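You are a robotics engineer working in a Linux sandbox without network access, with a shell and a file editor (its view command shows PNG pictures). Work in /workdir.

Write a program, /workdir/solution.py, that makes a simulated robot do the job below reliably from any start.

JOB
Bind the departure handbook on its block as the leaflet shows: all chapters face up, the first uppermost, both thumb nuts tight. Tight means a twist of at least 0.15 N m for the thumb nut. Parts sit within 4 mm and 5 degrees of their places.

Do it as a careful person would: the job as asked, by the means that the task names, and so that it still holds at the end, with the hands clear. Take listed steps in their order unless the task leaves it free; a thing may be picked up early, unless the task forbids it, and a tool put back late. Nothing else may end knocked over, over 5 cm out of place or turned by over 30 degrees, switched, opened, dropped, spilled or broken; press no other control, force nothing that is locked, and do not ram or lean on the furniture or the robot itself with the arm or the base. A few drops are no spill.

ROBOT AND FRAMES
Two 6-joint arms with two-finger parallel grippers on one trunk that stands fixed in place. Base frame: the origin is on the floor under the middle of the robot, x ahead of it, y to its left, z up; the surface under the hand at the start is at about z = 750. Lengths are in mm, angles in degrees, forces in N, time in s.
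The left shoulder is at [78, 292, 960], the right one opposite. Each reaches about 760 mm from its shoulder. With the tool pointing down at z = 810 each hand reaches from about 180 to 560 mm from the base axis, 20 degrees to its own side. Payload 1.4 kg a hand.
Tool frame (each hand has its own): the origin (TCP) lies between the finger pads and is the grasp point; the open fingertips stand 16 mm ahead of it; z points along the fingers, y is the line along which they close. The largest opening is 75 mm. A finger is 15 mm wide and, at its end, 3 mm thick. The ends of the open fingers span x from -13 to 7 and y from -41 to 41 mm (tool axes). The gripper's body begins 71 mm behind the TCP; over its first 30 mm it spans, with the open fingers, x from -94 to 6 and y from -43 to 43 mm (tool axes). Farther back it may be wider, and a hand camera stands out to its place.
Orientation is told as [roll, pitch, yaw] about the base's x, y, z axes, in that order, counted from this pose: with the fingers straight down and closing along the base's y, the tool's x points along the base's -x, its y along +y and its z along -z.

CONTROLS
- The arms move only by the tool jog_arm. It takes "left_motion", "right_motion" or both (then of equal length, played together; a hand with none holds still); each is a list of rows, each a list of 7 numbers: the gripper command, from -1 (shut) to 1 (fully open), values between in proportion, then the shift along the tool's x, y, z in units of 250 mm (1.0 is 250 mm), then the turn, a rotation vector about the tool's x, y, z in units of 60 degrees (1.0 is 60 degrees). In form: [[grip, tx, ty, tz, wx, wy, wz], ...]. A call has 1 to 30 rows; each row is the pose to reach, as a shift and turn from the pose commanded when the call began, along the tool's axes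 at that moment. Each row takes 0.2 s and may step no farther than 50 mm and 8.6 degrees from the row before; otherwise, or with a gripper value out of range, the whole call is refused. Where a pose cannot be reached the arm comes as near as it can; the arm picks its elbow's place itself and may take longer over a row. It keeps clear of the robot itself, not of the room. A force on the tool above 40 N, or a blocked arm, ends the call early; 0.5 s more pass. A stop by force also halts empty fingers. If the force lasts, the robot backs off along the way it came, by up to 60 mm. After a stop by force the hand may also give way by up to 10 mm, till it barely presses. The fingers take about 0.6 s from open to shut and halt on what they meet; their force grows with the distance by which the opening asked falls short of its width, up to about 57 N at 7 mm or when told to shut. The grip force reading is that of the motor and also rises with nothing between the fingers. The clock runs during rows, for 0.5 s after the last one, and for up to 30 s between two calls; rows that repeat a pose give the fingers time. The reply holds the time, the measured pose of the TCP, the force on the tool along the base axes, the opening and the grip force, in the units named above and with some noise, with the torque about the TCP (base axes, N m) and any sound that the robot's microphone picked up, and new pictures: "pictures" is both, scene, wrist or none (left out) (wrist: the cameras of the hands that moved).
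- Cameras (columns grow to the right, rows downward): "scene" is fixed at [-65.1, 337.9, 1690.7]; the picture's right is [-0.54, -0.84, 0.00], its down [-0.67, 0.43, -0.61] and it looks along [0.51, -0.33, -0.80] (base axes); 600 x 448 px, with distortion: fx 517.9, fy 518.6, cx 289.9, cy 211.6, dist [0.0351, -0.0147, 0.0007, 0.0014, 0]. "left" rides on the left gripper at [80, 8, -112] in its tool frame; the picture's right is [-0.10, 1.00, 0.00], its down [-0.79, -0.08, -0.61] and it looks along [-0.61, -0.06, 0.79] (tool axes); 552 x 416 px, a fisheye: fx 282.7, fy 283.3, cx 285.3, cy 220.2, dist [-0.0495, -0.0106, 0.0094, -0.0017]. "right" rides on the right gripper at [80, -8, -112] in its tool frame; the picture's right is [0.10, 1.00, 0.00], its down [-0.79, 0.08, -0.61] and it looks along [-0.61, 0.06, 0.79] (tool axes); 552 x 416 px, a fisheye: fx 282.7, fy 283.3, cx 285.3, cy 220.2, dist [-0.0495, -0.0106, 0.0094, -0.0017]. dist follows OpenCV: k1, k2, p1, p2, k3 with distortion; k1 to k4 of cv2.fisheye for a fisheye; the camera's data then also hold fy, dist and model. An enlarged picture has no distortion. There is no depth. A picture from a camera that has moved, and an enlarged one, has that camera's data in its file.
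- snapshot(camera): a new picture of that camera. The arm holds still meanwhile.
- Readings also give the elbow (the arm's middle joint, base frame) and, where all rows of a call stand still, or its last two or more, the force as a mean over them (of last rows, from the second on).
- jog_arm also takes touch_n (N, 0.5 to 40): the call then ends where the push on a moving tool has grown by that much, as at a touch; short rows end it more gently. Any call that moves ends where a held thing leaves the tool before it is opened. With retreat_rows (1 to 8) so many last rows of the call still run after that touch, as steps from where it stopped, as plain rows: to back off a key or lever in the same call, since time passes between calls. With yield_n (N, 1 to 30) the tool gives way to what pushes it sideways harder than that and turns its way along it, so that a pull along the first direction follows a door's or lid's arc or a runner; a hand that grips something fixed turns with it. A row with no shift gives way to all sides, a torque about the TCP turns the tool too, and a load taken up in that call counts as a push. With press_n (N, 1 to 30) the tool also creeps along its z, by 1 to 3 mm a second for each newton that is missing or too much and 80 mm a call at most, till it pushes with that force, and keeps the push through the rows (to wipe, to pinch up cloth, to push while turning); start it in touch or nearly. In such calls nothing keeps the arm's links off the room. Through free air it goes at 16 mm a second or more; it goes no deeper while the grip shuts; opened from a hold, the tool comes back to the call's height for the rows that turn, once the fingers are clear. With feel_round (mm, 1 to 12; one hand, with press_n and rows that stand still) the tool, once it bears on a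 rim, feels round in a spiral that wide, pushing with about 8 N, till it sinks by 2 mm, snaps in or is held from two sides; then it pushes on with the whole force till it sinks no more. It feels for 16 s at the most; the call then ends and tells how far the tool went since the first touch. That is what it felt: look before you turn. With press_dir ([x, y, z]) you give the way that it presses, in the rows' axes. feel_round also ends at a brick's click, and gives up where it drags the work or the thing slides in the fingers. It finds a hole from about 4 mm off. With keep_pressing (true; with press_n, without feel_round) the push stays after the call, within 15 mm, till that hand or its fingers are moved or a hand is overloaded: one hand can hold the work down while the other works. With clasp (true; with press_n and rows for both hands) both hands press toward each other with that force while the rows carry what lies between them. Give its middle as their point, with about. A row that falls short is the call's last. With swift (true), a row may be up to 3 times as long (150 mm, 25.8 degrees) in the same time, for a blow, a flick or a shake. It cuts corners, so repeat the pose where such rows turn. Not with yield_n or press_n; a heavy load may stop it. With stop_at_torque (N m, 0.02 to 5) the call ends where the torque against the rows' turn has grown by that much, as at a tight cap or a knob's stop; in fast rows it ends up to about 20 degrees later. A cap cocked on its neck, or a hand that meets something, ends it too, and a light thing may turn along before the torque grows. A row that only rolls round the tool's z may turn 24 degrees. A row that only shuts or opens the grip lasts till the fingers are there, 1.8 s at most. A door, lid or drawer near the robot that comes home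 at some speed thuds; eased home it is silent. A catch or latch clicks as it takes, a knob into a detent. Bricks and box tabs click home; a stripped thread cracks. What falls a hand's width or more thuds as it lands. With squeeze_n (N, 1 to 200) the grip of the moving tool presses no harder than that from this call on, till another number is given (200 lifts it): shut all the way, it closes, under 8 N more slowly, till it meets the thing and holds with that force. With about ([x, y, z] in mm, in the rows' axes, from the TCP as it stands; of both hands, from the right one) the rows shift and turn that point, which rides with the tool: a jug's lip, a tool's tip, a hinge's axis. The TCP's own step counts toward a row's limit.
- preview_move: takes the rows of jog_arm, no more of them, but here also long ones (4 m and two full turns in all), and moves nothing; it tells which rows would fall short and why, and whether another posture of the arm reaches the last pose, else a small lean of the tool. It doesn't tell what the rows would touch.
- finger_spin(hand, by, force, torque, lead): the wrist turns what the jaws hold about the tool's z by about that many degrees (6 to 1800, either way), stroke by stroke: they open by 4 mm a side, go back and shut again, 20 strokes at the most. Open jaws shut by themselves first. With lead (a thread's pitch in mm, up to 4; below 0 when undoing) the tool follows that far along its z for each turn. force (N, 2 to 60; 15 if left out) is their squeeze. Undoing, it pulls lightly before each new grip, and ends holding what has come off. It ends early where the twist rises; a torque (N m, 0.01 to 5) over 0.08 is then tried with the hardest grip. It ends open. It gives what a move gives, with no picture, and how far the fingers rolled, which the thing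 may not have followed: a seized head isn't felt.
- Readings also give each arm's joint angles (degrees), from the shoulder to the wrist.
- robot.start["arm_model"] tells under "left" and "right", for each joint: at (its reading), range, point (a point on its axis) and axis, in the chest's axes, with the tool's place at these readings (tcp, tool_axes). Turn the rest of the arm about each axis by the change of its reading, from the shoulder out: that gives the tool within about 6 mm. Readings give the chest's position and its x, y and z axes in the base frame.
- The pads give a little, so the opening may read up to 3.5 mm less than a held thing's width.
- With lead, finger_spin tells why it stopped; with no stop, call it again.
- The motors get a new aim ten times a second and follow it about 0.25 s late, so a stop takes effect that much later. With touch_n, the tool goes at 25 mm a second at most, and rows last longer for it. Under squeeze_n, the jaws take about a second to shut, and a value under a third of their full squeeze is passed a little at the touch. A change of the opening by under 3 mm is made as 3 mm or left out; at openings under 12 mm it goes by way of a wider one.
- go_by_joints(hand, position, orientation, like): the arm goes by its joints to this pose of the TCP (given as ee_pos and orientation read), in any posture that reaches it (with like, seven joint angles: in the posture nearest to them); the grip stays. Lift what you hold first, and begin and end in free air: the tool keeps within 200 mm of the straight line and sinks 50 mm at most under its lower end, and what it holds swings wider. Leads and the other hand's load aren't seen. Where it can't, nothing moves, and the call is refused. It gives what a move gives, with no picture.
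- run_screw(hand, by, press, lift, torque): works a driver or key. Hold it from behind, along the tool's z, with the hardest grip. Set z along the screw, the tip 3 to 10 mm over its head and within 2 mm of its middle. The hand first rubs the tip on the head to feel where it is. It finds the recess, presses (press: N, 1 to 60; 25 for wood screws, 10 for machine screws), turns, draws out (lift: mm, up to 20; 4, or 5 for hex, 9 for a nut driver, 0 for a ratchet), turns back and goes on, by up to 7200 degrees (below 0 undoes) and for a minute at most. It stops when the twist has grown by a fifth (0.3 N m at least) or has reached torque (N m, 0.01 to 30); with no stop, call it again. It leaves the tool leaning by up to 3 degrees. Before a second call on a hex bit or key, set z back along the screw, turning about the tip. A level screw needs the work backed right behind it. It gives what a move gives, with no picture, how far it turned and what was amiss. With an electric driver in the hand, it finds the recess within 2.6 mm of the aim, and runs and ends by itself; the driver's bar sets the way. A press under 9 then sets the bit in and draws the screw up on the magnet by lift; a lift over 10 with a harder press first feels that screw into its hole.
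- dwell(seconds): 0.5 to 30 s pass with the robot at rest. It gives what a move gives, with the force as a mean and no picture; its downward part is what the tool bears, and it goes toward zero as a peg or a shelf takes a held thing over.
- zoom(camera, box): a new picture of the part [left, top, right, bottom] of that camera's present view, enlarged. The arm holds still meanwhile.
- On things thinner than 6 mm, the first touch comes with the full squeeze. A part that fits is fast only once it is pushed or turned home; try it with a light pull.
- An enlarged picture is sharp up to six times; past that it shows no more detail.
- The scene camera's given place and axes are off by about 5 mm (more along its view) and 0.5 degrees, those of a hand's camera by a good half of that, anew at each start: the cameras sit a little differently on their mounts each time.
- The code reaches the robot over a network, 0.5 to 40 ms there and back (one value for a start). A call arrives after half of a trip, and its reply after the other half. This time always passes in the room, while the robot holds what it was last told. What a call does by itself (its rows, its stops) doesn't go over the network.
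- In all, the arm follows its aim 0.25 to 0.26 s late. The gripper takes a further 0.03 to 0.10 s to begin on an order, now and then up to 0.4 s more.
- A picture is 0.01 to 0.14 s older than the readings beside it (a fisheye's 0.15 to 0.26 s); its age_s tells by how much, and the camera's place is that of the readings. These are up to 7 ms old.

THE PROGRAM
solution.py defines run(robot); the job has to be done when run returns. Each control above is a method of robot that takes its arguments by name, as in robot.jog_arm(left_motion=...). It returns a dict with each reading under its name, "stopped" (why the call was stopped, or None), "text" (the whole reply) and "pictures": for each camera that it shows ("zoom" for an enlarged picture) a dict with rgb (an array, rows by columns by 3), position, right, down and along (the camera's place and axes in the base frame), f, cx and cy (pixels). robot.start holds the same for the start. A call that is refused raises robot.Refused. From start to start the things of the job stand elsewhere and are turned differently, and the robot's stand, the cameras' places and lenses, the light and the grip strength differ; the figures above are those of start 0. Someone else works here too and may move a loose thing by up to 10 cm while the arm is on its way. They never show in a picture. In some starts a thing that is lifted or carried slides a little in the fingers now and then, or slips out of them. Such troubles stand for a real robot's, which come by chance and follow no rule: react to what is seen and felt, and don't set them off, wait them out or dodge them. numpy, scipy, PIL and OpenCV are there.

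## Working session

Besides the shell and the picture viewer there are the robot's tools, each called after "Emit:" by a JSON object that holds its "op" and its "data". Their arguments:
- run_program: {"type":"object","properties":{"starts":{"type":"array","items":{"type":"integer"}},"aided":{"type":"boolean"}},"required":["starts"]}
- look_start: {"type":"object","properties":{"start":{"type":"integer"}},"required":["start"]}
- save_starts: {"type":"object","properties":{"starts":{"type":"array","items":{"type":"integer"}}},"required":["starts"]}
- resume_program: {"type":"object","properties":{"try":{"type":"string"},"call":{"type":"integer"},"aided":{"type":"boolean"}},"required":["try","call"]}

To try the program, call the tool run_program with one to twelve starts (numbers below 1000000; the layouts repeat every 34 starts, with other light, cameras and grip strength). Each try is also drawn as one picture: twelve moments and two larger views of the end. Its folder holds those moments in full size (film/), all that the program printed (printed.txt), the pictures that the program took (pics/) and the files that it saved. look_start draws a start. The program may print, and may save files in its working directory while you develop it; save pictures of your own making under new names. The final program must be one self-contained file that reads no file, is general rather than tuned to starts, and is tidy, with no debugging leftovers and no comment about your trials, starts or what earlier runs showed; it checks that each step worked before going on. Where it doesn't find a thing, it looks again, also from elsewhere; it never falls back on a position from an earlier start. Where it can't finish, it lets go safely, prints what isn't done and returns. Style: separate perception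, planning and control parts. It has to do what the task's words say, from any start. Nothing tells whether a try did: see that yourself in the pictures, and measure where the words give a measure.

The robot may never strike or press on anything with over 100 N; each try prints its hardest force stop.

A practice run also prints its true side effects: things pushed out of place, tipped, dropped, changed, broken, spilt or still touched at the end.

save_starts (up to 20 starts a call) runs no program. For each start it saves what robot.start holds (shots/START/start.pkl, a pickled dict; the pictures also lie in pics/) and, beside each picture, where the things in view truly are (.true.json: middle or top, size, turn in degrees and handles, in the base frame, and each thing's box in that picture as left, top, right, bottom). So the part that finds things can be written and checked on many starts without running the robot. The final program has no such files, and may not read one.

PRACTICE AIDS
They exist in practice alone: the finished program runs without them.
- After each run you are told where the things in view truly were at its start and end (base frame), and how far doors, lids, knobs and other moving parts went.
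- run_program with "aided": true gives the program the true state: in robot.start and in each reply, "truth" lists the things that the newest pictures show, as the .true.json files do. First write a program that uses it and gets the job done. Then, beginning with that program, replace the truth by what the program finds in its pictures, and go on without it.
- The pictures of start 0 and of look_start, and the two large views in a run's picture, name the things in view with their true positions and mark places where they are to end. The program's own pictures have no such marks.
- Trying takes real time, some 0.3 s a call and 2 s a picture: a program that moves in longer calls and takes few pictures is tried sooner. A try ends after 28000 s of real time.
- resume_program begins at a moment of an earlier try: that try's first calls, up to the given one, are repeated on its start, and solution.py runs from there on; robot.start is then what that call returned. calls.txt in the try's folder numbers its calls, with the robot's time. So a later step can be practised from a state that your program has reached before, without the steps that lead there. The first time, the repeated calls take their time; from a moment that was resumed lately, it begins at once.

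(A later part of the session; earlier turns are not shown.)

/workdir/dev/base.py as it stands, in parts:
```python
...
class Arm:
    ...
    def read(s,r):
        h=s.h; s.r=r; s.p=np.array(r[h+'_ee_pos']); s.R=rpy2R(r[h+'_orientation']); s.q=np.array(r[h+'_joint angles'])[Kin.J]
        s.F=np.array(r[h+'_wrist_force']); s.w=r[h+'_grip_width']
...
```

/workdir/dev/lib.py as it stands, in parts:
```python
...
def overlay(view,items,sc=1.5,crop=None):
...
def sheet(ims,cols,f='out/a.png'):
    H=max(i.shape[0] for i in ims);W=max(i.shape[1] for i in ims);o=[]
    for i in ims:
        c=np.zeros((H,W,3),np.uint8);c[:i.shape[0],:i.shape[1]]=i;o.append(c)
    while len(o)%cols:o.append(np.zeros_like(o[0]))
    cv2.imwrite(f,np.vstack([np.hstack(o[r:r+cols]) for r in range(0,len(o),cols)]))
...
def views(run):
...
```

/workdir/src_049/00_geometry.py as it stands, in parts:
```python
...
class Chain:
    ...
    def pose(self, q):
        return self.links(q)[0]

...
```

Emit:
{"op": "run_program", "data": {"starts": [172,135,188,180,206,210,220,222,225,235,236,237]}}

```text
start 172: the program ran to its end; ended at 561 s after 363 calls; force stops 0; side effects: none; picture: runs/050_start172/film.png
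truly, at the start (base frame, mm): daily life chapter middle [374.0, -243.0, 835.0], turned 132.0 degrees; enrolment chapter middle [374.0, -123.0, 835.0], turned 121.0 degrees; insurance chapter middle [374.0, -303.0, 835.0], turned 106.0 degrees; bank chapter middle [374.0, -183.0, 835.0], turned 90.0 degrees; housing chapter middle [374.0, -93.0, 835.0], turned 73.0 degrees; flight chapter middle [374.0, -273.0, 835.0], turned 59.0 degrees; visa chapter middle [374.0, -153.0, 835.0], turned 48.0 degrees; front cover middle [374.0, -213.0, 830.0], turned 90.0 degrees; clamping strip middle [444.0, 408.0, 772.0], turned -100.0 degrees; thumb nut middle [308.0, 403.0, 757.0], turned -158.0 degrees; thumb nut middle [442.0, 341.0, 757.0], turned -45.0 degrees; back cover middle [408.0, 219.0, 835.0], turned -90.0 degrees; binding block middle [408.0, 220.0, 782.0], turned -90.0 degrees; chapter sorter middle [374.0, -198.0, 778.0], turned -90.0 degrees; fastener board middle [448.0, 433.0, 760.0], turned -100.0 degrees
truly, at the end (base frame, mm): daily life chapter middle [406.0, 214.0, 815.0], turned -91.0 degrees; enrolment chapter middle [406.0, 214.0, 819.0], turned -91.0 degrees; insurance chapter middle [406.0, 214.0, 823.0], turned -91.0 degrees; bank chapter middle [406.0, 214.0, 827.0], turned -91.0 degrees; housing chapter middle [406.0, 214.0, 831.0], turned -91.0 degrees; flight chapter middle [406.0, 213.0, 835.0], turned -91.0 degrees; visa chapter middle [407.0, 214.0, 839.0], turned -90.0 degrees; front cover middle [405.0, 219.0, 843.0], turned -92.0 degrees; clamping strip middle [408.0, 281.0, 846.0], turned -91.0 degrees; thumb nut middle [308.0, 403.0, 757.0], turned -158.0 degrees; thumb nut middle [388.0, 319.0, 757.0], turned 17.0 degrees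; back cover middle [408.0, 219.0, 835.0], turned -90.0 degrees; binding block middle [408.0, 220.0, 782.0], turned -90.0 degrees; chapter sorter middle [374.0, -198.0, 778.0], turned -90.0 degrees; fastener board middle [448.0, 433.0, 760.0], turned -100.0 degrees
Could not put on the insurance chapter at try 1: the right arm was stopped: stopped in row 7 (right hand): the held thing left the tool; the commanded pose is now the measured one
Could not put on the visa chapter at try 1: the right arm was stopped: stopped in row 8 (right hand): the held thing left the tool; the commanded pose is now the measured one
Could not screw on the near thumb nut at try 1: the left arm was stopped: stopped in row 9 (left hand): the held thing left the tool; the commanded pose is now the measured one
Could not screw on the near thumb nut at try 2: the thumb nut is not where it was seen
Could not screw on the near thumb nut at try 3: the thumb nut is not where it was seen
Could not screw on the near thumb nut at try 4: the thumb nut is not where it was seen
Could not screw on the near thumb nut at try 5: the thumb nut is not where it was seen
Not done: screw on the near thumb nut; screw on the far thumb nut; tighten the thumb nuts

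start 135: the program ran to its end; ended at 1369 s after 799 calls; force stops 0; side effects: none; picture: runs/050_start135/film.png
truly, at the start (base frame, mm): daily life chapter middle [529.0, -338.0, 835.0], turned 142.0 degrees; enrolment chapter middle [509.0, -220.0, 835.0], turned 131.0 degrees; insurance chapter middle [540.0, -397.0, 835.0], turned 116.0 degrees; bank chapter middle [519.0, -279.0, 835.0], turned 100.0 degrees; housing chapter middle [504.0, -190.0, 835.0], turned 83.0 degrees; flight chapter middle [535.0, -368.0, 835.0], turned 69.0 degrees; visa chapter middle [514.0, -249.0, 835.0], turned 58.0 degrees; front cover middle [524.0, -308.0, 830.0], turned 100.0 degrees; clamping strip middle [549.0, 292.0, 772.0], turned -101.0 degrees; thumb nut middle [549.0, 332.0, 765.0], turned 7.0 degrees; thumb nut middle [623.0, 367.0, 762.0], turned -78.0 degrees; fastener board middle [554.0, 317.0, 760.0], turned -101.0 degrees; chapter sorter middle [522.0, -294.0, 778.0], turned -80.0 degrees; back cover middle [508.0, 119.0, 835.0], turned -90.0 degrees
truly, at the end (base frame, mm): daily life chapter middle [506.0, 113.0, 815.0], turned -91.0 degrees; enrolment chapter middle [506.0, 114.0, 819.0], turned -91.0 degrees; insurance chapter middle [506.0, 114.0, 823.0], turned -91.0 degrees; bank chapter middle [506.0, 114.0, 827.0], turned -91.0 degrees; housing chapter middle [507.0, 114.0, 831.0], turned -91.0 degrees; flight chapter middle [506.0, 114.0, 835.0], turned -91.0 degrees; visa chapter middle [506.0, 114.0, 839.0], turned -91.0 degrees; front cover middle [506.0, 119.0, 842.0], turned -91.0 degrees; clamping strip middle [509.0, 181.0, 846.0], turned -91.0 degrees; thumb nut middle [548.0, 180.0, 855.0], turned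 145.0 degrees; thumb nut middle [468.0, 181.0, 855.0], turned 139.0 degrees; back cover middle [508.0, 119.0, 835.0], turned -90.0 degrees; binding block middle [508.0, 120.0, 782.0], turned -90.0 degrees; chapter sorter middle [522.0, -294.0, 778.0], turned -80.0 degrees; fastener board middle [554.0, 317.0, 760.0], turned -101.0 degrees
The handbook is bound.

start 188: the program ran to its end; ended at 1414 s after 808 calls; force stops 0; side effects: none; picture: runs/050_start188/film.png
truly, at the start (base frame, mm): daily life chapter middle [490.0, -295.0, 835.0], turned 120.0 degrees; enrolment chapter middle [514.0, -177.0, 835.0], turned 109.0 degrees; insurance chapter middle [478.0, -353.0, 835.0], turned 95.0 degrees; bank chapter middle [502.0, -236.0, 835.0], turned 79.0 degrees; housing chapter middle [520.0, -148.0, 835.0], turned 62.0 degrees; flight chapter middle [484.0, -324.0, 835.0], turned 48.0 degrees; visa chapter middle [508.0, -206.0, 835.0], turned 37.0 degrees; front cover middle [496.0, -265.0, 830.0], turned 79.0 degrees; clamping strip middle [572.0, 355.0, 772.0], turned -62.0 degrees; thumb nut middle [453.0, 351.0, 762.0], turned -50.0 degrees; thumb nut middle [605.0, 416.0, 765.0], turned 24.0 degrees; back cover middle [508.0, 169.0, 835.0], turned -90.0 degrees; binding block middle [508.0, 170.0, 782.0], turned -90.0 degrees; chapter sorter middle [499.0, -251.0, 778.0], turned -101.0 degrees; fastener board middle [560.0, 378.0, 760.0], turned -62.0 degrees
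truly, at the end (base frame, mm): daily life chapter middle [506.0, 164.0, 815.0], turned -91.0 degrees; enrolment chapter middle [506.0, 164.0, 819.0], turned -91.0 degrees; insurance chapter middle [506.0, 164.0, 823.0], turned -91.0 degrees; bank chapter middle [506.0, 164.0, 827.0], turned -91.0 degrees; housing chapter middle [506.0, 164.0, 831.0], turned -91.0 degrees; flight chapter middle [506.0, 164.0, 835.0], turned -91.0 degrees; visa chapter middle [506.0, 164.0, 839.0], turned -91.0 degrees; front cover middle [507.0, 168.0, 842.0], turned -90.0 degrees; clamping strip middle [508.0, 231.0, 846.0], turned -90.0 degrees; thumb nut middle [468.0, 231.0, 855.0], turned -105.0 degrees; thumb nut middle [548.0, 231.0, 855.0], turned -145.0 degrees; back cover middle [508.0, 169.0, 835.0], turned -90.0 degrees; binding block middle [508.0, 170.0, 782.0], turned -90.0 degrees; chapter sorter middle [499.0, -251.0, 778.0], turned -101.0 degrees; fastener board middle [561.0, 378.0, 760.0], turned -62.0 degrees
Could not put on the bank chapter at try 1: the right arm was stopped: stopped in row 6 (right hand): the held thing left the tool; the commanded pose is now the measured one
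The handbook is bound.

start 180: the program ran to its end; ended at 1312 s after 760 calls; force stops 0; side effects: none; picture: runs/050_start180/film.png
truly, at the start (base frame, mm): daily life chapter middle [445.0, -386.0, 835.0], turned 122.0 degrees; enrolment chapter middle [465.0, -268.0, 835.0], turned 111.0 degrees; insurance chapter middle [435.0, -445.0, 835.0], turned 97.0 degrees; bank chapter middle [455.0, -327.0, 835.0], turned 80.0 degrees; housing chapter middle [470.0, -238.0, 835.0], turned 64.0 degrees; flight chapter middle [440.0, -416.0, 835.0], turned 50.0 degrees; visa chapter middle [460.0, -297.0, 835.0], turned 39.0 degrees; front cover middle [450.0, -356.0, 830.0], turned 80.0 degrees; clamping strip middle [460.0, 245.0, 772.0], turned -96.0 degrees; thumb nut middle [546.0, 297.0, 765.0], turned 21.0 degrees; thumb nut middle [403.0, 330.0, 765.0], turned -24.0 degrees; back cover middle [458.0, 69.0, 835.0], turned -90.0 degrees; binding block middle [458.0, 70.0, 782.0], turned -90.0 degrees; chapter sorter middle [452.0, -342.0, 778.0], turned -100.0 degrees; fastener board middle [463.0, 269.0, 760.0], turned -96.0 degrees
truly, at the end (base frame, mm): daily life chapter middle [457.0, 63.0, 815.0], turned -91.0 degrees; enrolment chapter middle [456.0, 63.0, 819.0], turned -91.0 degrees; insurance chapter middle [456.0, 63.0, 823.0], turned -91.0 degrees; bank chapter middle [456.0, 63.0, 827.0], turned -91.0 degrees; housing chapter middle [456.0, 64.0, 831.0], turned -91.0 degrees; flight chapter middle [457.0, 64.0, 835.0], turned -91.0 degrees; visa chapter middle [456.0, 64.0, 839.0], turned -91.0 degrees; front cover middle [456.0, 69.0, 842.0], turned -91.0 degrees; clamping strip middle [458.0, 131.0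, 845.0], turned -91.0 degrees; thumb nut middle [498.0, 131.0, 855.0], turned -100.0 degrees; thumb nut middle [418.0, 131.0, 855.0], turned 83.0 degrees; back cover middle [458.0, 69.0, 835.0], turned -90.0 degrees; binding block middle [458.0, 70.0, 782.0], turned -90.0 degrees; chapter sorter middle [452.0, -342.0, 778.0], turned -100.0 degrees; fastener board middle [462.0, 269.0, 760.0], turned -96.0 degrees
The handbook is bound.

start 206: the program ran to its end; ended at 1162 s after 684 calls; force stops 0; side effects: none; picture: runs/050_start206/film.png
truly, at the start (base frame, mm): daily life chapter middle [374.0, -243.0, 835.0], turned 132.0 degrees; enrolment chapter middle [374.0, -123.0, 835.0], turned 121.0 degrees; insurance chapter middle [374.0, -303.0, 835.0], turned 106.0 degrees; bank chapter middle [374.0, -183.0, 835.0], turned 90.0 degrees; housing chapter middle [374.0, -93.0, 835.0], turned 73.0 degrees; flight chapter middle [374.0, -273.0, 835.0], turned 59.0 degrees; visa chapter middle [374.0, -153.0, 835.0], turned 48.0 degrees; front cover middle [374.0, -213.0, 830.0], turned 90.0 degrees; clamping strip middle [444.0, 408.0, 772.0], turned -100.0 degrees; thumb nut middle [308.0, 403.0, 757.0], turned -158.0 degrees; thumb nut middle [442.0, 341.0, 757.0], turned -45.0 degrees; back cover middle [408.0, 219.0, 835.0], turned -90.0 degrees; binding block middle [408.0, 220.0, 782.0], turned -90.0 degrees; chapter sorter middle [374.0, -198.0, 778.0], turned -90.0 degrees
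truly, at the end (base frame, mm): daily life chapter middle [407.0, 214.0, 815.0], turned -91.0 degrees; enrolment chapter middle [407.0, 215.0, 819.0], turned -91.0 degrees; insurance chapter middle [406.0, 214.0, 823.0], turned -92.0 degrees; bank chapter middle [407.0, 215.0, 827.0], turned -91.0 degrees; housing chapter middle [407.0, 215.0, 831.0], turned -91.0 degrees; flight chapter middle [407.0, 214.0, 835.0], turned -91.0 degrees; visa chapter middle [406.0, 214.0, 839.0], turned -92.0 degrees; front cover middle [406.0, 220.0, 842.0], turned -92.0 degrees; clamping strip middle [409.0, 282.0, 846.0], turned -91.0 degrees; thumb nut middle [449.0, 281.0, 855.0], turned 174.0 degrees; thumb nut middle [369.0, 282.0, 855.0], turned -117.0 degrees; back cover middle [408.0, 219.0, 835.0], turned -91.0 degrees; binding block middle [408.0, 220.0, 782.0], turned -90.0 degrees; chapter sorter middle [374.0, -198.0, 778.0], turned -90.0 degrees; fastener board middle [448.0, 433.0, 760.0], turned -100.0 degrees
The handbook is bound.

start 210: the program ran to its end; ended at 1438 s after 895 calls; force stops 0; side effects: none; picture: runs/050_start210/film.png
truly, at the start (base frame, mm): daily life chapter middle [492.0, -398.0, 835.0], turned 129.0 degrees; enrolment chapter middle [498.0, -278.0, 835.0], turned 118.0 degrees; insurance chapter middle [489.0, -458.0, 835.0], turned 104.0 degrees; bank chapter middle [495.0, -338.0, 835.0], turned 87.0 degrees; housing chapter middle [499.0, -248.0, 835.0], turned 71.0 degrees; flight chapter middle [491.0, -428.0, 835.0], turned 57.0 degrees; visa chapter middle [496.0, -308.0, 835.0], turned 46.0 degrees; front cover middle [493.0, -368.0, 830.0], turned 87.0 degrees; clamping strip middle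 [487.0, 230.0, 772.0], turned -89.0 degrees; thumb nut middle [401.0, 270.0, 765.0], turned -116.0 degrees; thumb nut middle [571.0, 310.0, 765.0], turned -131.0 degrees; back cover middle [458.0, 69.0, 835.0], turned -90.0 degrees; binding block middle [458.0, 70.0, 782.0], turned -90.0 degrees; fastener board middle [487.0, 255.0, 760.0], turned -89.0 degrees; chapter sorter middle [494.0, -354.0, 778.0], turned -93.0 degrees
truly, at the end (base frame, mm): daily life chapter middle [456.0, 64.0, 815.0], turned -91.0 degrees; enrolment chapter middle [456.0, 63.0, 819.0], turned -91.0 degrees; insurance chapter middle [456.0, 64.0, 823.0], turned -91.0 degrees; bank chapter middle [456.0, 64.0, 827.0], turned -91.0 degrees; housing chapter middle [456.0, 64.0, 831.0], turned -91.0 degrees; flight chapter middle [456.0, 64.0, 835.0], turned -91.0 degrees; visa chapter middle [456.0, 64.0, 839.0], turned -91.0 degrees; front cover middle [456.0, 69.0, 842.0], turned -91.0 degrees; clamping strip middle [459.0, 130.0, 846.0], turned -91.0 degrees; thumb nut middle [418.0, 131.0, 855.0], turned 121.0 degrees; thumb nut middle [498.0, 131.0, 855.0], turned 70.0 degrees; back cover middle [458.0, 69.0, 835.0], turned -90.0 degrees; binding block middle [458.0, 70.0, 782.0], turned -90.0 degrees; chapter sorter middle [494.0, -354.0, 778.0], turned -93.0 degrees; fastener board middle [487.0, 255.0, 760.0], turned -89.0 degrees
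Could not put on the insurance chapter at try 1: the insurance chapter does not go onto the posts
The handbook is bound.

start 220: the program ran to its end; ended at 1298 s after 762 calls; force stops 0; side effects: none; picture: runs/050_start220/film.png
truly, at the start (base frame, mm): daily life chapter middle [487.0, -287.0, 835.0], turned 134.0 degrees; enrolment chapter middle [482.0, -167.0, 835.0], turned 123.0 degrees; insurance chapter middle [490.0, -347.0, 835.0], turned 109.0 degrees; bank chapter middle [485.0, -227.0, 835.0], turned 93.0 degrees; housing chapter middle [480.0, -137.0, 835.0], turned 76.0 degrees; flight chapter middle [489.0, -317.0, 835.0], turned 62.0 degrees; visa chapter middle [483.0, -197.0, 835.0], turned 51.0 degrees; front cover middle [486.0, -257.0, 830.0], turned 93.0 degrees; clamping strip middle [455.0, 336.0, 772.0], turned -108.0 degrees; thumb nut middle [370.0, 419.0, 763.0], turned 48.0 degrees; thumb nut middle [438.0, 430.0, 763.0], turned 24.0 degrees; back cover middle [458.0, 169.0, 835.0], turned -90.0 degrees; binding block middle [458.0, 170.0, 782.0], turned -90.0 degrees; chapter sorter middle [485.0, -243.0, 778.0], turned -87.0 degrees; fastener board middle [463.0, 359.0, 760.0], turned -108.0 degrees
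truly, at the end (base frame, mm): daily life chapter middle [457.0, 164.0, 815.0], turned -91.0 degrees; enrolment chapter middle [456.0, 164.0, 819.0], turned -91.0 degrees; insurance chapter middle [456.0, 163.0, 823.0], turned -91.0 degrees; bank chapter middle [457.0, 164.0, 827.0], turned -91.0 degrees; housing chapter middle [456.0, 164.0, 831.0], turned -91.0 degrees; flight chapter middle [456.0, 164.0, 835.0], turned -91.0 degrees; visa chapter middle [456.0, 164.0, 839.0], turned -91.0 degrees; front cover middle [456.0, 169.0, 842.0], turned -91.0 degrees; clamping strip middle [459.0, 231.0, 846.0], turned -90.0 degrees; thumb nut middle [498.0, 230.0, 855.0], turned 17.0 degrees; thumb nut middle [418.0, 231.0, 855.0], turned -50.0 degrees; back cover middle [458.0, 169.0, 835.0], turned -90.0 degrees; binding block middle [458.0, 170.0, 782.0], turned -90.0 degrees; chapter sorter middle [485.0, -243.0, 778.0], turned -87.0 degrees; fastener board middle [463.0, 360.0, 760.0], turned -108.0 degrees
Could not put on the housing chapter at try 1: the right arm was stopped: stopped in row 6 (right hand): the held thing left the tool; the commanded pose is now the measured one
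The handbook is bound.

start 222: the program ran to its end; ended at 1432 s after 823 calls; force stops 0; side effects: none; picture: runs/050_start222/film.png
truly, at the start (base frame, mm): daily life chapter middle [490.0, -295.0, 835.0], turned 120.0 degrees; enrolment chapter middle [514.0, -177.0, 835.0], turned 109.0 degrees; insurance chapter middle [478.0, -354.0, 835.0], turned 95.0 degrees; bank chapter middle [502.0, -236.0, 835.0], turned 79.0 degrees; housing chapter middle [520.0, -148.0, 835.0], turned 62.0 degrees; flight chapter middle [484.0, -324.0, 835.0], turned 48.0 degrees; visa chapter middle [508.0, -207.0, 835.0], turned 37.0 degrees; front cover middle [496.0, -265.0, 830.0], turned 79.0 degrees; clamping strip middle [572.0, 355.0, 772.0], turned -62.0 degrees; thumb nut middle [453.0, 350.0, 762.0], turned -50.0 degrees; thumb nut middle [605.0, 416.0, 765.0], turned 24.0 degrees; back cover middle [508.0, 169.0, 835.0], turned -90.0 degrees; binding block middle [508.0, 170.0, 782.0], turned -90.0 degrees; chapter sorter middle [499.0, -251.0, 778.0], turned -101.0 degrees
truly, at the end (base frame, mm): daily life chapter middle [506.0, 164.0, 815.0], turned -91.0 degrees; enrolment chapter middle [506.0, 164.0, 819.0], turned -91.0 degrees; insurance chapter middle [506.0, 164.0, 823.0], turned -91.0 degrees; bank chapter middle [506.0, 164.0, 827.0], turned -91.0 degrees; housing chapter middle [506.0, 164.0, 831.0], turned -91.0 degrees; flight chapter middle [506.0, 164.0, 835.0], turned -91.0 degrees; visa chapter middle [506.0, 164.0, 839.0], turned -91.0 degrees; front cover middle [507.0, 170.0, 842.0], turned -91.0 degrees; clamping strip middle [508.0, 231.0, 846.0], turned -91.0 degrees; thumb nut middle [468.0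, 231.0, 855.0], turned -91.0 degrees; thumb nut middle [548.0, 231.0, 855.0], turned -162.0 degrees; back cover middle [508.0, 169.0, 835.0], turned -90.0 degrees; binding block middle [508.0, 170.0, 782.0], turned -90.0 degrees; chapter sorter middle [499.0, -251.0, 778.0], turned -101.0 degrees; fastener board middle [561.0, 377.0, 760.0], turned -63.0 degrees
Could not put on the front cover at try 1: the right arm was stopped: stopped in row 6 (right hand): the held thing left the tool; the commanded pose is now the measured one
The handbook is bound.

start 225: the program ran to its end; ended at 1287 s after 743 calls; force stops 0; side effects: none; picture: runs/050_start225/film.png
truly, at the start (base frame, mm): daily life chapter middle [482.0, -243.0, 835.0], turned 125.0 degrees; enrolment chapter middle [496.0, -124.0, 835.0], turned 114.0 degrees; insurance chapter middle [475.0, -302.0, 835.0], turned 100.0 degrees; bank chapter middle [489.0, -183.0, 835.0], turned 83.0 degrees; housing chapter middle [499.0, -94.0, 835.0], turned 67.0 degrees; flight chapter middle [478.0, -273.0, 835.0], turned 53.0 degrees; visa chapter middle [492.0, -153.0, 835.0], turned 42.0 degrees; front cover middle [485.0, -213.0, 830.0], turned 83.0 degrees; clamping strip middle [548.0, 373.0, 772.0], turned -89.0 degrees; thumb nut middle [448.0, 426.0, 765.0], turned -140.0 degrees; thumb nut middle [620.0, 468.0, 757.0], turned -60.0 degrees; back cover middle [508.0, 219.0, 835.0], turned -90.0 degrees; binding block middle [508.0, 220.0, 782.0], turned -90.0 degrees; chapter sorter middle [487.0, -198.0, 778.0], turned -97.0 degrees; fastener board middle [548.0, 398.0, 760.0], turned -89.0 degrees
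truly, at the end (base frame, mm): daily life chapter middle [506.0, 214.0, 815.0], turned -91.0 degrees; enrolment chapter middle [506.0, 214.0, 819.0], turned -91.0 degrees; insurance chapter middle [506.0, 214.0, 823.0], turned -91.0 degrees; bank chapter middle [507.0, 214.0, 827.0], turned -91.0 degrees; housing chapter middle [506.0, 213.0, 831.0], turned -91.0 degrees; flight chapter middle [507.0, 214.0, 835.0], turned -91.0 degrees; visa chapter middle [506.0, 214.0, 839.0], turned -91.0 degrees; front cover middle [506.0, 219.0, 842.0], turned -92.0 degrees; clamping strip middle [509.0, 281.0, 846.0], turned -91.0 degrees; thumb nut middle [468.0, 281.0, 855.0], turned 163.0 degrees; thumb nut middle [548.0, 280.0, 855.0], turned -5.0 degrees; back cover middle [508.0, 219.0, 835.0], turned -90.0 degrees; binding block middle [508.0, 220.0, 782.0], turned -90.0 degrees; chapter sorter middle [487.0, -199.0, 778.0], turned -97.0 degrees; fastener board middle [548.0, 398.0, 760.0], turned -89.0 degrees
The handbook is bound.

start 235: the program ran to its end; ended at 1476 s after 861 calls; force stops 0; side effects: none; picture: runs/050_start235/film.png
truly, at the start (base frame, mm): daily life chapter middle [519.0, -244.0, 835.0], turned 131.0 degrees; enrolment chapter middle [520.0, -124.0, 835.0], turned 120.0 degrees; insurance chapter middle [518.0, -304.0, 835.0], turned 106.0 degrees; bank chapter middle [519.0, -184.0, 835.0], turned 90.0 degrees; housing chapter middle [520.0, -94.0, 835.0], turned 73.0 degrees; flight chapter middle [519.0, -274.0, 835.0], turned 59.0 degrees; visa chapter middle [520.0, -154.0, 835.0], turned 48.0 degrees; front cover middle [519.0, -214.0, 830.0], turned 90.0 degrees; clamping strip middle [502.0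, 431.0, 772.0], turned -73.0 degrees; thumb nut middle [471.0, 342.0, 757.0], turned -113.0 degrees; thumb nut middle [424.0, 342.0, 757.0], turned 12.0 degrees; back cover middle [508.0, 219.0, 835.0], turned -90.0 degrees; binding block middle [508.0, 220.0, 782.0], turned -90.0 degrees; chapter sorter middle [519.0, -200.0, 778.0], turned -90.0 degrees
truly, at the end (base frame, mm): daily life chapter middle [507.0, 214.0, 815.0], turned -90.0 degrees; enrolment chapter middle [505.0, 213.0, 819.0], turned -91.0 degrees; insurance chapter middle [505.0, 213.0, 823.0], turned -91.0 degrees; bank chapter middle [505.0, 213.0, 827.0], turned -91.0 degrees; housing chapter middle [506.0, 213.0, 831.0], turned -91.0 degrees; flight chapter middle [506.0, 213.0, 835.0], turned -91.0 degrees; visa chapter middle [506.0, 213.0, 839.0], turned -91.0 degrees; front cover middle [506.0, 218.0, 842.0], turned -91.0 degrees; clamping strip middle [508.0, 281.0, 846.0], turned -91.0 degrees; thumb nut middle [467.0, 281.0, 855.0], turned 151.0 degrees; thumb nut middle [547.0, 280.0, 855.0], turned -132.0 degrees; back cover middle [507.0, 218.0, 835.0], turned -90.0 degrees; binding block middle [508.0, 220.0, 782.0], turned -90.0 degrees; chapter sorter middle [519.0, -200.0, 778.0], turned -90.0 degrees; fastener board middle [495.0, 455.0, 760.0], turned -73.0 degrees
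The handbook is bound.

start 236: the program ran to its end; ended at 1354 s after 797 calls; force stops 0; side effects: none; picture: runs/050_start236/film.png
truly, at the start (base frame, mm): daily life chapter middle [429.0, -288.0, 835.0], turned 131.0 degrees; enrolment chapter middle [431.0, -168.0, 835.0], turned 120.0 degrees; insurance chapter middle [428.0, -348.0, 835.0], turned 106.0 degrees; bank chapter middle [430.0, -228.0, 835.0], turned 89.0 degrees; housing chapter middle [432.0, -138.0, 835.0], turned 72.0 degrees; flight chapter middle [429.0, -318.0, 835.0], turned 58.0 degrees; visa chapter middle [431.0, -198.0, 835.0], turned 47.0 degrees; front cover middle [430.0, -258.0, 830.0], turned 89.0 degrees; clamping strip middle [491.0, 361.0, 772.0], turned -123.0 degrees; thumb nut middle [386.0, 385.0, 762.0], turned -32.0 degrees; thumb nut middle [563.0, 419.0, 762.0], turned -108.0 degrees; back cover middle [458.0, 169.0, 835.0], turned -90.0 degrees; binding block middle [458.0, 170.0, 782.0], turned -90.0 degrees; chapter sorter middle [430.0, -244.0, 778.0], turned -91.0 degrees
truly, at the end (base frame, mm): daily life chapter middle [456.0, 164.0, 815.0], turned -91.0 degrees; enrolment chapter middle [457.0, 164.0, 819.0], turned -91.0 degrees; insurance chapter middle [457.0, 164.0, 823.0], turned -91.0 degrees; bank chapter middle [458.0, 164.0, 827.0], turned -91.0 degrees; housing chapter middle [456.0, 164.0, 831.0], turned -91.0 degrees; flight chapter middle [456.0, 164.0, 835.0], turned -91.0 degrees; visa chapter middle [456.0, 164.0, 839.0], turned -91.0 degrees; front cover middle [456.0, 169.0, 842.0], turned -92.0 degrees; clamping strip middle [459.0, 231.0, 846.0], turned -90.0 degrees; thumb nut middle [499.0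, 231.0, 855.0], turned -118.0 degrees; thumb nut middle [419.0, 231.0, 855.0], turned -164.0 degrees; back cover middle [458.0, 169.0, 835.0], turned -90.0 degrees; binding block middle [458.0, 170.0, 782.0], turned -90.0 degrees; chapter sorter middle [430.0, -244.0, 778.0], turned -91.0 degrees; fastener board middle [504.0, 382.0, 760.0], turned -123.0 degrees
Could not put on the daily life chapter at try 1: the right arm was stopped: stopped in row 5 (right hand): the held thing left the tool; the commanded pose is now the measured one
The handbook is bound.

start 237: the program ran to its end; ended at 1257 s after 717 calls; force stops 0; side effects: none; picture: runs/050_start237/film.png
truly, at the start (base frame, mm): daily life chapter middle [529.0, -338.0, 835.0], turned 142.0 degrees; enrolment chapter middle [509.0, -220.0, 835.0], turned 131.0 degrees; insurance chapter middle [540.0, -397.0, 835.0], turned 116.0 degrees; bank chapter middle [519.0, -279.0, 835.0], turned 100.0 degrees; housing chapter middle [504.0, -190.0, 835.0], turned 83.0 degrees; flight chapter middle [535.0, -368.0, 835.0], turned 69.0 degrees; visa chapter middle [514.0, -249.0, 835.0], turned 58.0 degrees; front cover middle [524.0, -308.0, 830.0], turned 100.0 degrees; clamping strip middle [549.0, 292.0, 772.0], turned -101.0 degrees; thumb nut middle [549.0, 332.0, 765.0], turned 7.0 degrees; thumb nut middle [623.0, 367.0, 762.0], turned -78.0 degrees; fastener board middle [554.0, 317.0, 760.0], turned -101.0 degrees; chapter sorter middle [522.0, -294.0, 778.0], turned -80.0 degrees; back cover middle [508.0, 119.0, 835.0], turned -90.0 degrees
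truly, at the end (base frame, mm): daily life chapter middle [506.0, 113.0, 815.0], turned -91.0 degrees; enrolment chapter middle [506.0, 113.0, 819.0], turned -91.0 degrees; insurance chapter middle [506.0, 114.0, 823.0], turned -91.0 degrees; bank chapter middle [506.0, 114.0, 827.0], turned -91.0 degrees; housing chapter middle [506.0, 113.0, 831.0], turned -91.0 degrees; flight chapter middle [507.0, 114.0, 835.0], turned -90.0 degrees; visa chapter middle [506.0, 114.0, 839.0], turned -91.0 degrees; front cover middle [506.0, 119.0, 842.0], turned -91.0 degrees; clamping strip middle [508.0, 181.0, 846.0], turned -91.0 degrees; thumb nut middle [468.0, 181.0, 855.0], turned -63.0 degrees; thumb nut middle [548.0, 181.0, 855.0], turned 177.0 degrees; back cover middle [508.0, 119.0, 835.0], turned -90.0 degrees; binding block middle [508.0, 120.0, 782.0], turned -90.0 degrees; chapter sorter middle [522.0, -294.0, 778.0], turned -80.0 degrees; fastener board middle [554.0, 317.0, 760.0], turned -101.0 degrees
The handbook is bound.
```

```bash
cd /workdir && rm -rf src_050 && cp -r src src_050
sed -n '/screw on the near/,$p' runs/050_start172/log.txt | grep -v trim | cut -c1-200; cat > dev/t68.py <<'E'
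exec(open('dev/lib.py').read())
V=views('050_start172');ims=[]
I=[i for i,v in enumerate(V) if v.tag=='nut'][0]
for i in range(I+2,min(len(V),I+9)):
    v=V[i];print(i,v.tag,v.model,list(v.n),v.pose.p.round())
    ims.append(overlay(v,[(nut_model,v.n['S'])] if 'S' in v.n else [],0.9))
sheet(ims[:6],3)
E
python3 dev/t68.py
```

```text
===== screw on the near thumb nut 455.4 745
board [448.1 434.1 755.2] [0.1 0.1 -13.3] 0.98
spots [(array([436., 344., 761.]), 0.89), (array([552., 464., 761.]), 0.3), (array([552., 354., 761.]), 0.3), (array([500., 390., 761.]), 0.2)]
loose [436.98 343.03 755.9 ] 1.16 [np.float32(-0.08455968)] 0.99
spots [(array([441., 341., 756.]), 0.92), (array([417., 363., 756.]), 0.1), (array([427., 323., 756.]), -0.09), (array([445., 363., 756.]), -0.11)]
nut [440.75 340.59 755.15] 0.04 0.95 yaw 68.99 lean 0.21 bore [np.float32(0.034734726)] (np.float64(45.6), 70, 0, np.float64(62.6), 1, np.float64(0.05))
shut 23.5 [-1.3 -0. -1.8] [0.1 0. 0.2]
REPLY 475.8 stopped in row 9 (left hand): the held thing left the tool; the commanded pose is now the measured one
TROUBLE the left arm was stopped: stopped in row 9 (left hand): the held thing left the tool; the commanded pose is now the measured one
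arrive cover [400.6 214.3 841.4] [-0.1 0.4 -4.3] 0.99
arrive cover [400.9 214.3 841.5] [-0. 0. -4.3] 0.99
seated [-0.5 -0.5 -0.7] [2. 0.3 -0. ] 0.26
arrive cover [401.5 214.6 842.5] [0.1 -0.1 -4.4] 0.99
arrive cover [401.4 214.5 842.7] [-0. -0. -4.4] 0.99
seated [-0.1 -0.1 8.4] [0.3 -0.1 0. ] 0.15
board [449.3 436.2 755.2] [-0.2 -0.1 -12.9] 0.99
spots [(array([384., 324., 761.]), 0.9), (array([550., 456., 761.]), 0.31), (array([550., 346., 761.]), 0.3), (array([542., 258., 761.]), 0.2)]
loose [383.77 324.51 755.63] 0.28 [np.float32(-0.022555351)] 0.99
spots [(array([364., 341., 756.]), 0.1), (array([404., 337., 756.]), 0.0), (array([382., 311., 756.]), 0.0), (array([404., 305., 756.]), -0.0)]
TROUBLE the thumb nut is not where it was seen
arrive cover [401. 213.8 841.9] [-0.1 0.2 -4.4] 0.99
arrive cover [401.2 213.9 841.9] [0. -0. -4.4] 0.99
seated [-0.1 -0. 1. ] [0.1 0.1 -0. ] 0.14
arrive cover [400.5 214. 840.9] [-0.1 -0. -4.2] 0.99
arrive cover [400.6 214.1 841.1] [0.1 -0. -4.2] 0.99
seated [0.3 0.1 1.2] [-0.2 0.5 0. ] 0.12
board [449.1 435.9 755.1] [-0.1 -0.2 -13. ] 0.99
spots [(array([383., 324., 761.]), 0.89), (array([547., 456., 761.]), 0.31), (array([547., 346., 761.]), 0.3), (array([559., 222., 761.]), 0.2)]
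loose [383.54 324.33 755.31] 0.19 [np.float32(-0.027725816)] 1.0
spots [(array([364., 344., 755.]), 0.14), (array([384., 320., 755.]), -0.0), (array([400., 304., 755.]), -0.0), (array([388., 342., 755.]), -0.0)]
TROUBLE the thumb nut is not where it was seen
arrive cover [401.3 214.1 841.5] [0.1 -0. -4.3] 0.99
arrive cover [401.3 214. 841.5] [0. -0. -4.3] 0.99
seated [0. -0.1 8.7] [0.1 0.2 -0. ] 0.12
arrive cover [401.9 213.7 842.5] [-0. -0.2 -4.4] 0.99
arrive cover [401.6 213.7 842.3] [0. 0. -4.4] 0.99
seated [-0. 0.1 0.6] [-0.1 0.1 -0. ] 0.14
board [449. 435.8 755.1] [0.1 -0.1 -13. ] 0.98
spots [(array([383., 324., 761.]), 0.89), (array([547., 348., 761.]), 0.3), (array([547., 458., 761.]), 0.3), (array([561., 220., 761.]), 0.2)]
loose [383.24 324.26 755.17] 0.33 [np.float32(-0.0042033195)] 1.0
spots [(array([363., 344., 755.]), 0.17), (array([403., 330., 755.]), 0.0), (array([383., 320., 755.]), -0.0), (array([399., 304., 755.]), -0.0)]
TROUBLE the thumb nut is not where it was seen
arrive cover [401.2 213.8 841.7] [0. 0.1 -4.3] 0.99
arrive cover [401.2 213.8 841.8] [-0.1 -0. -4.3] 0.99
seated [-0.1 0.2 7.6] [-0. 0.1 -0. ] 0.12
arrive cover [400.6 213.9 842.7] [0.1 0.1 -4.4] 0.99
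arrive cover [400.8 213.8 842.8] [-0. 0. -4.4] 0.99
seated [-0. -0.1 8.3] [0.1 0. -0. ] 0.14
board [449.6 435.9 755.1] [-0.1 -0.2 -13. ] 0.97
spots [(array([383., 325., 761.]), 0.9), (array([549., 455., 761.]), 0.3), (array([549., 345., 761.]), 0.29), (array([541., 257., 761.]), 0.19)]
loose [383.88 324.1 754.76] 0.29 [np.float32(-0.009416938)] 0.99
spots [(array([364., 342., 755.]), 0.09), (array([382., 310., 755.]), 0.0), (array([404., 304., 755.]), 0.0), (array([386., 332., 755.]), -0.0)]
TROUBLE the thumb nut is not where it was seen
114 arrive fisheye ['S'] [ 388.  209. 1018.]
115 arrive fisheye ['S'] [ 388.  209. 1018.]
116 arrive None ['S'] [ 388.  209. 1018.]
117 arrive fisheye ['S'] [ 382.  203. 1016.]
118 arrive fisheye ['S'] [ 383.  203. 1016.]
119 arrive None ['S'] [ 383.  203. 1016.]
120 round fisheye [] [ 368.  416. 1061.]
```

View /workdir/out/a.png

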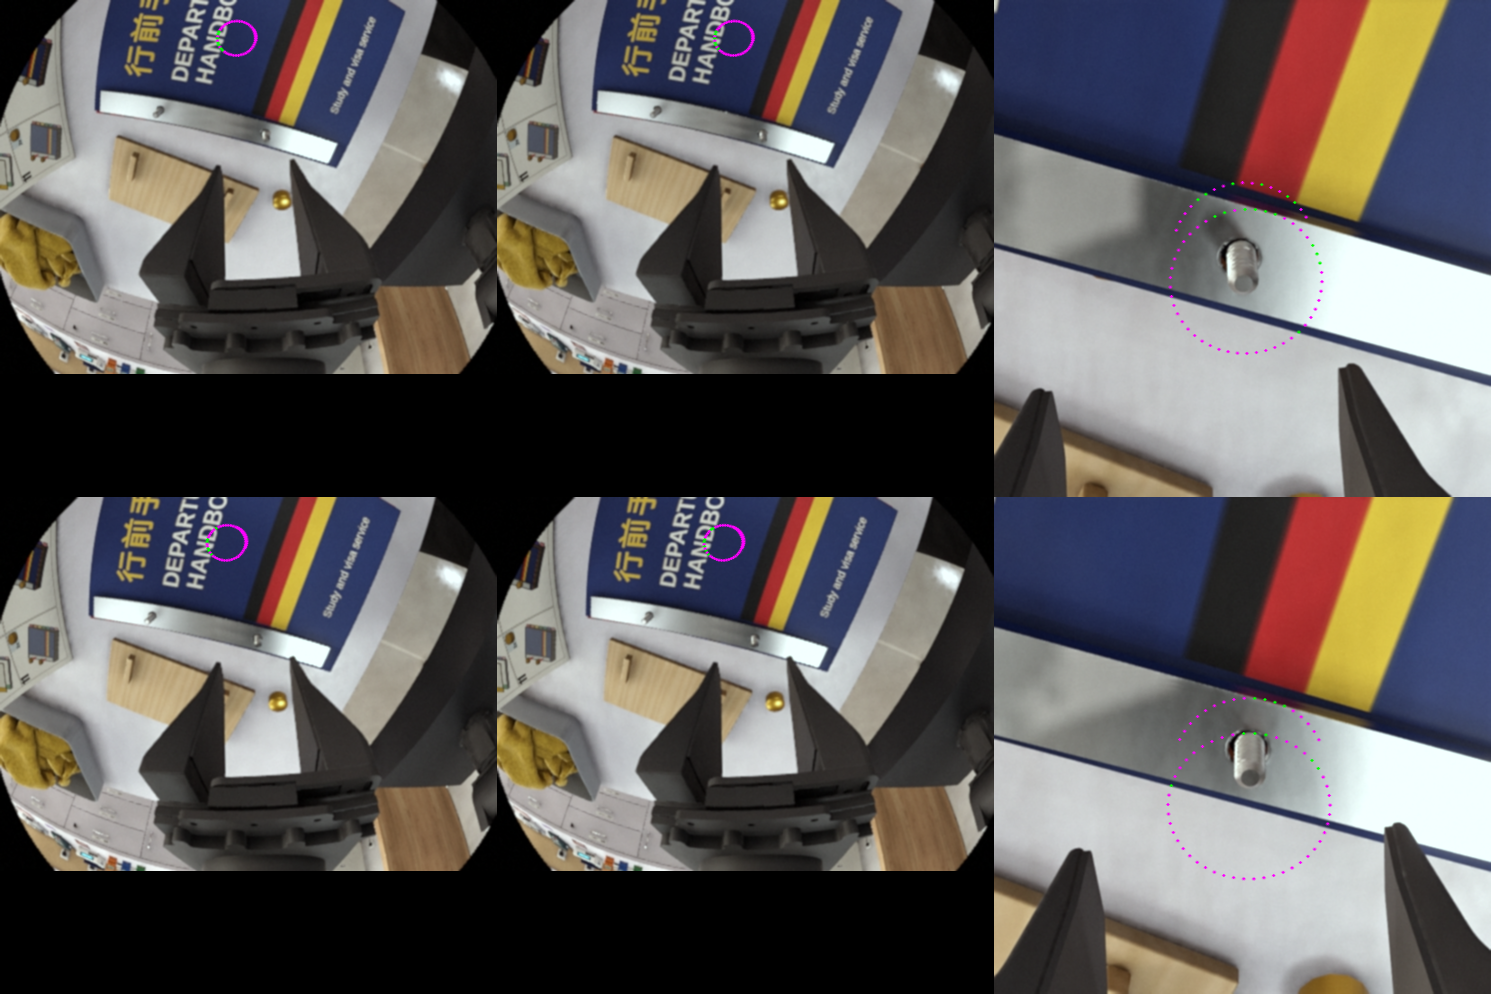

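```bash
cd /workdir; ls; cat dev/lib.py; cat dev/t68.py; wc -l src/*
```

```text
__pycache__
build.sh
dev
out
pics
runs
shots
solution.py
src
src_038
src_039
src_040
src_045
src_046
src_049
src_050
src_ctx3
src_ctx4
src_ctx5
src_ctx6
start0
import glob,json,pickle,time,sys
for _f in sorted(glob.glob('/workdir/src/*.py')): exec(compile(open(_f).read(),_f,'exec'))
np.set_printoptions(precision=2,suppress=True,linewidth=220)
def dbg(*a,level=1): print(*a)
def ps(P): return f"{P.p.round(1)} {turn_of(P.R).round(1)}"
def loadpic(f):
    d=json.load(open(f[:-4]+'.json'));d['rgb']=cv2.imread(f)[:,:,::-1].copy()
    if 'dist' in d:d['dist']=np.array(d['dist'])
    return d
def overlay(view,items,sc=1.5,crop=None):
    im=cv2.resize(np.clip(view.rgb[:,:,::-1],0,255).astype(np.uint8),None,fx=sc,fy=sc,interpolation=cv2.INTER_CUBIC)
    for model,pose in items:
        pts,found,nr,st=match_edges(view,model(pose.inv@view.pose.p),pose,3)
        if not len(pts):continue
        px=view.project(pose@pts)
        for a,b,s in zip(px,found,st):
            ok=s>0.15 and np.linalg.norm(a-b)<1.5
            cv2.circle(im,tuple((((a+.5)*sc-.5)*16).astype(int).tolist()),14,(0,255,0) if ok else (255,0,255),-1,cv2.LINE_AA,4)
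    if crop is not None:
        c=((view.project(crop[0])[0]+.5)*sc).astype(np.float32);im=cv2.getRectSubPix(im,crop[1],(float(c[0]),float(c[1])))
    return im
def sheet(ims,cols,f='out/a.png'):
    H=max(i.shape[0] for i in ims);W=max(i.shape[1] for i in ims);o=[]
    for i in ims:
        c=np.zeros((H,W,3),np.uint8);c[:i.shape[0],:i.shape[1]]=i;o.append(c)
    while len(o)%cols:o.append(np.zeros_like(o[0]))
    cv2.imwrite(f,np.vstack([np.hstack(o[r:r+cols]) for r in range(0,len(o),cols)]))
def hs(rgb):
    r,g,b=np.moveaxis(np.log(rgb+6.0),-1,0);u,v=(r-g)/2**.5,(r+g-2*b)/6**.5
    return np.degrees(np.arctan2(v,u))%360,np.hypot(u,v),(r+g+b)/3
def keep(v): pass
def note(**k): pass
def views(run):
    out=[]
    for d in pickle.load(open(glob.glob(f'/workdir/runs/{run}/views.pkl')[0],'rb')):
        v=View.__new__(View);v.rgb=d['rgb'].astype(np.float32);v.pose=Pose(d['p'],d['R']);v.focal=d['focal'];v.centre=d['centre'];v.model=d['model'];v.dist=d['dist'];v.tag=d['tag'];v.solids=[]
        for f in d['solids']:
            s=Solid.__new__(Solid);s.faces=f;v.solids.append(s)
        v.n={a:Pose(*b) if isinstance(b,tuple) and len(b)==2 and np.shape(b[1])==(3,3) else b for a,b in d['notes'].items()};out.append(v)
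    return out
exec(open('dev/lib.py').read())
V=views('050_start172');ims=[]
I=[i for i,v in enumerate(V) if v.tag=='nut'][0]
for i in range(I+2,min(len(V),I+9)):
    v=V[i];print(i,v.tag,v.model,list(v.n),v.pose.p.round())
    ims.append(overlay(v,[(nut_model,v.n['S'])] if 'S' in v.n else [],0.9))
sheet(ims[:6],3)
  153 src/00_geometry.py
  271 src/10_vision.py
  320 src/12_things.py
  157 src/14_fasteners.py
   98 src/20_planning.py
  168 src/22_planning.py
  258 src/30_control.py
  255 src/34_stack.py
  377 src/38_clamp.py
   56 src/40_job.py
 2113 total
```

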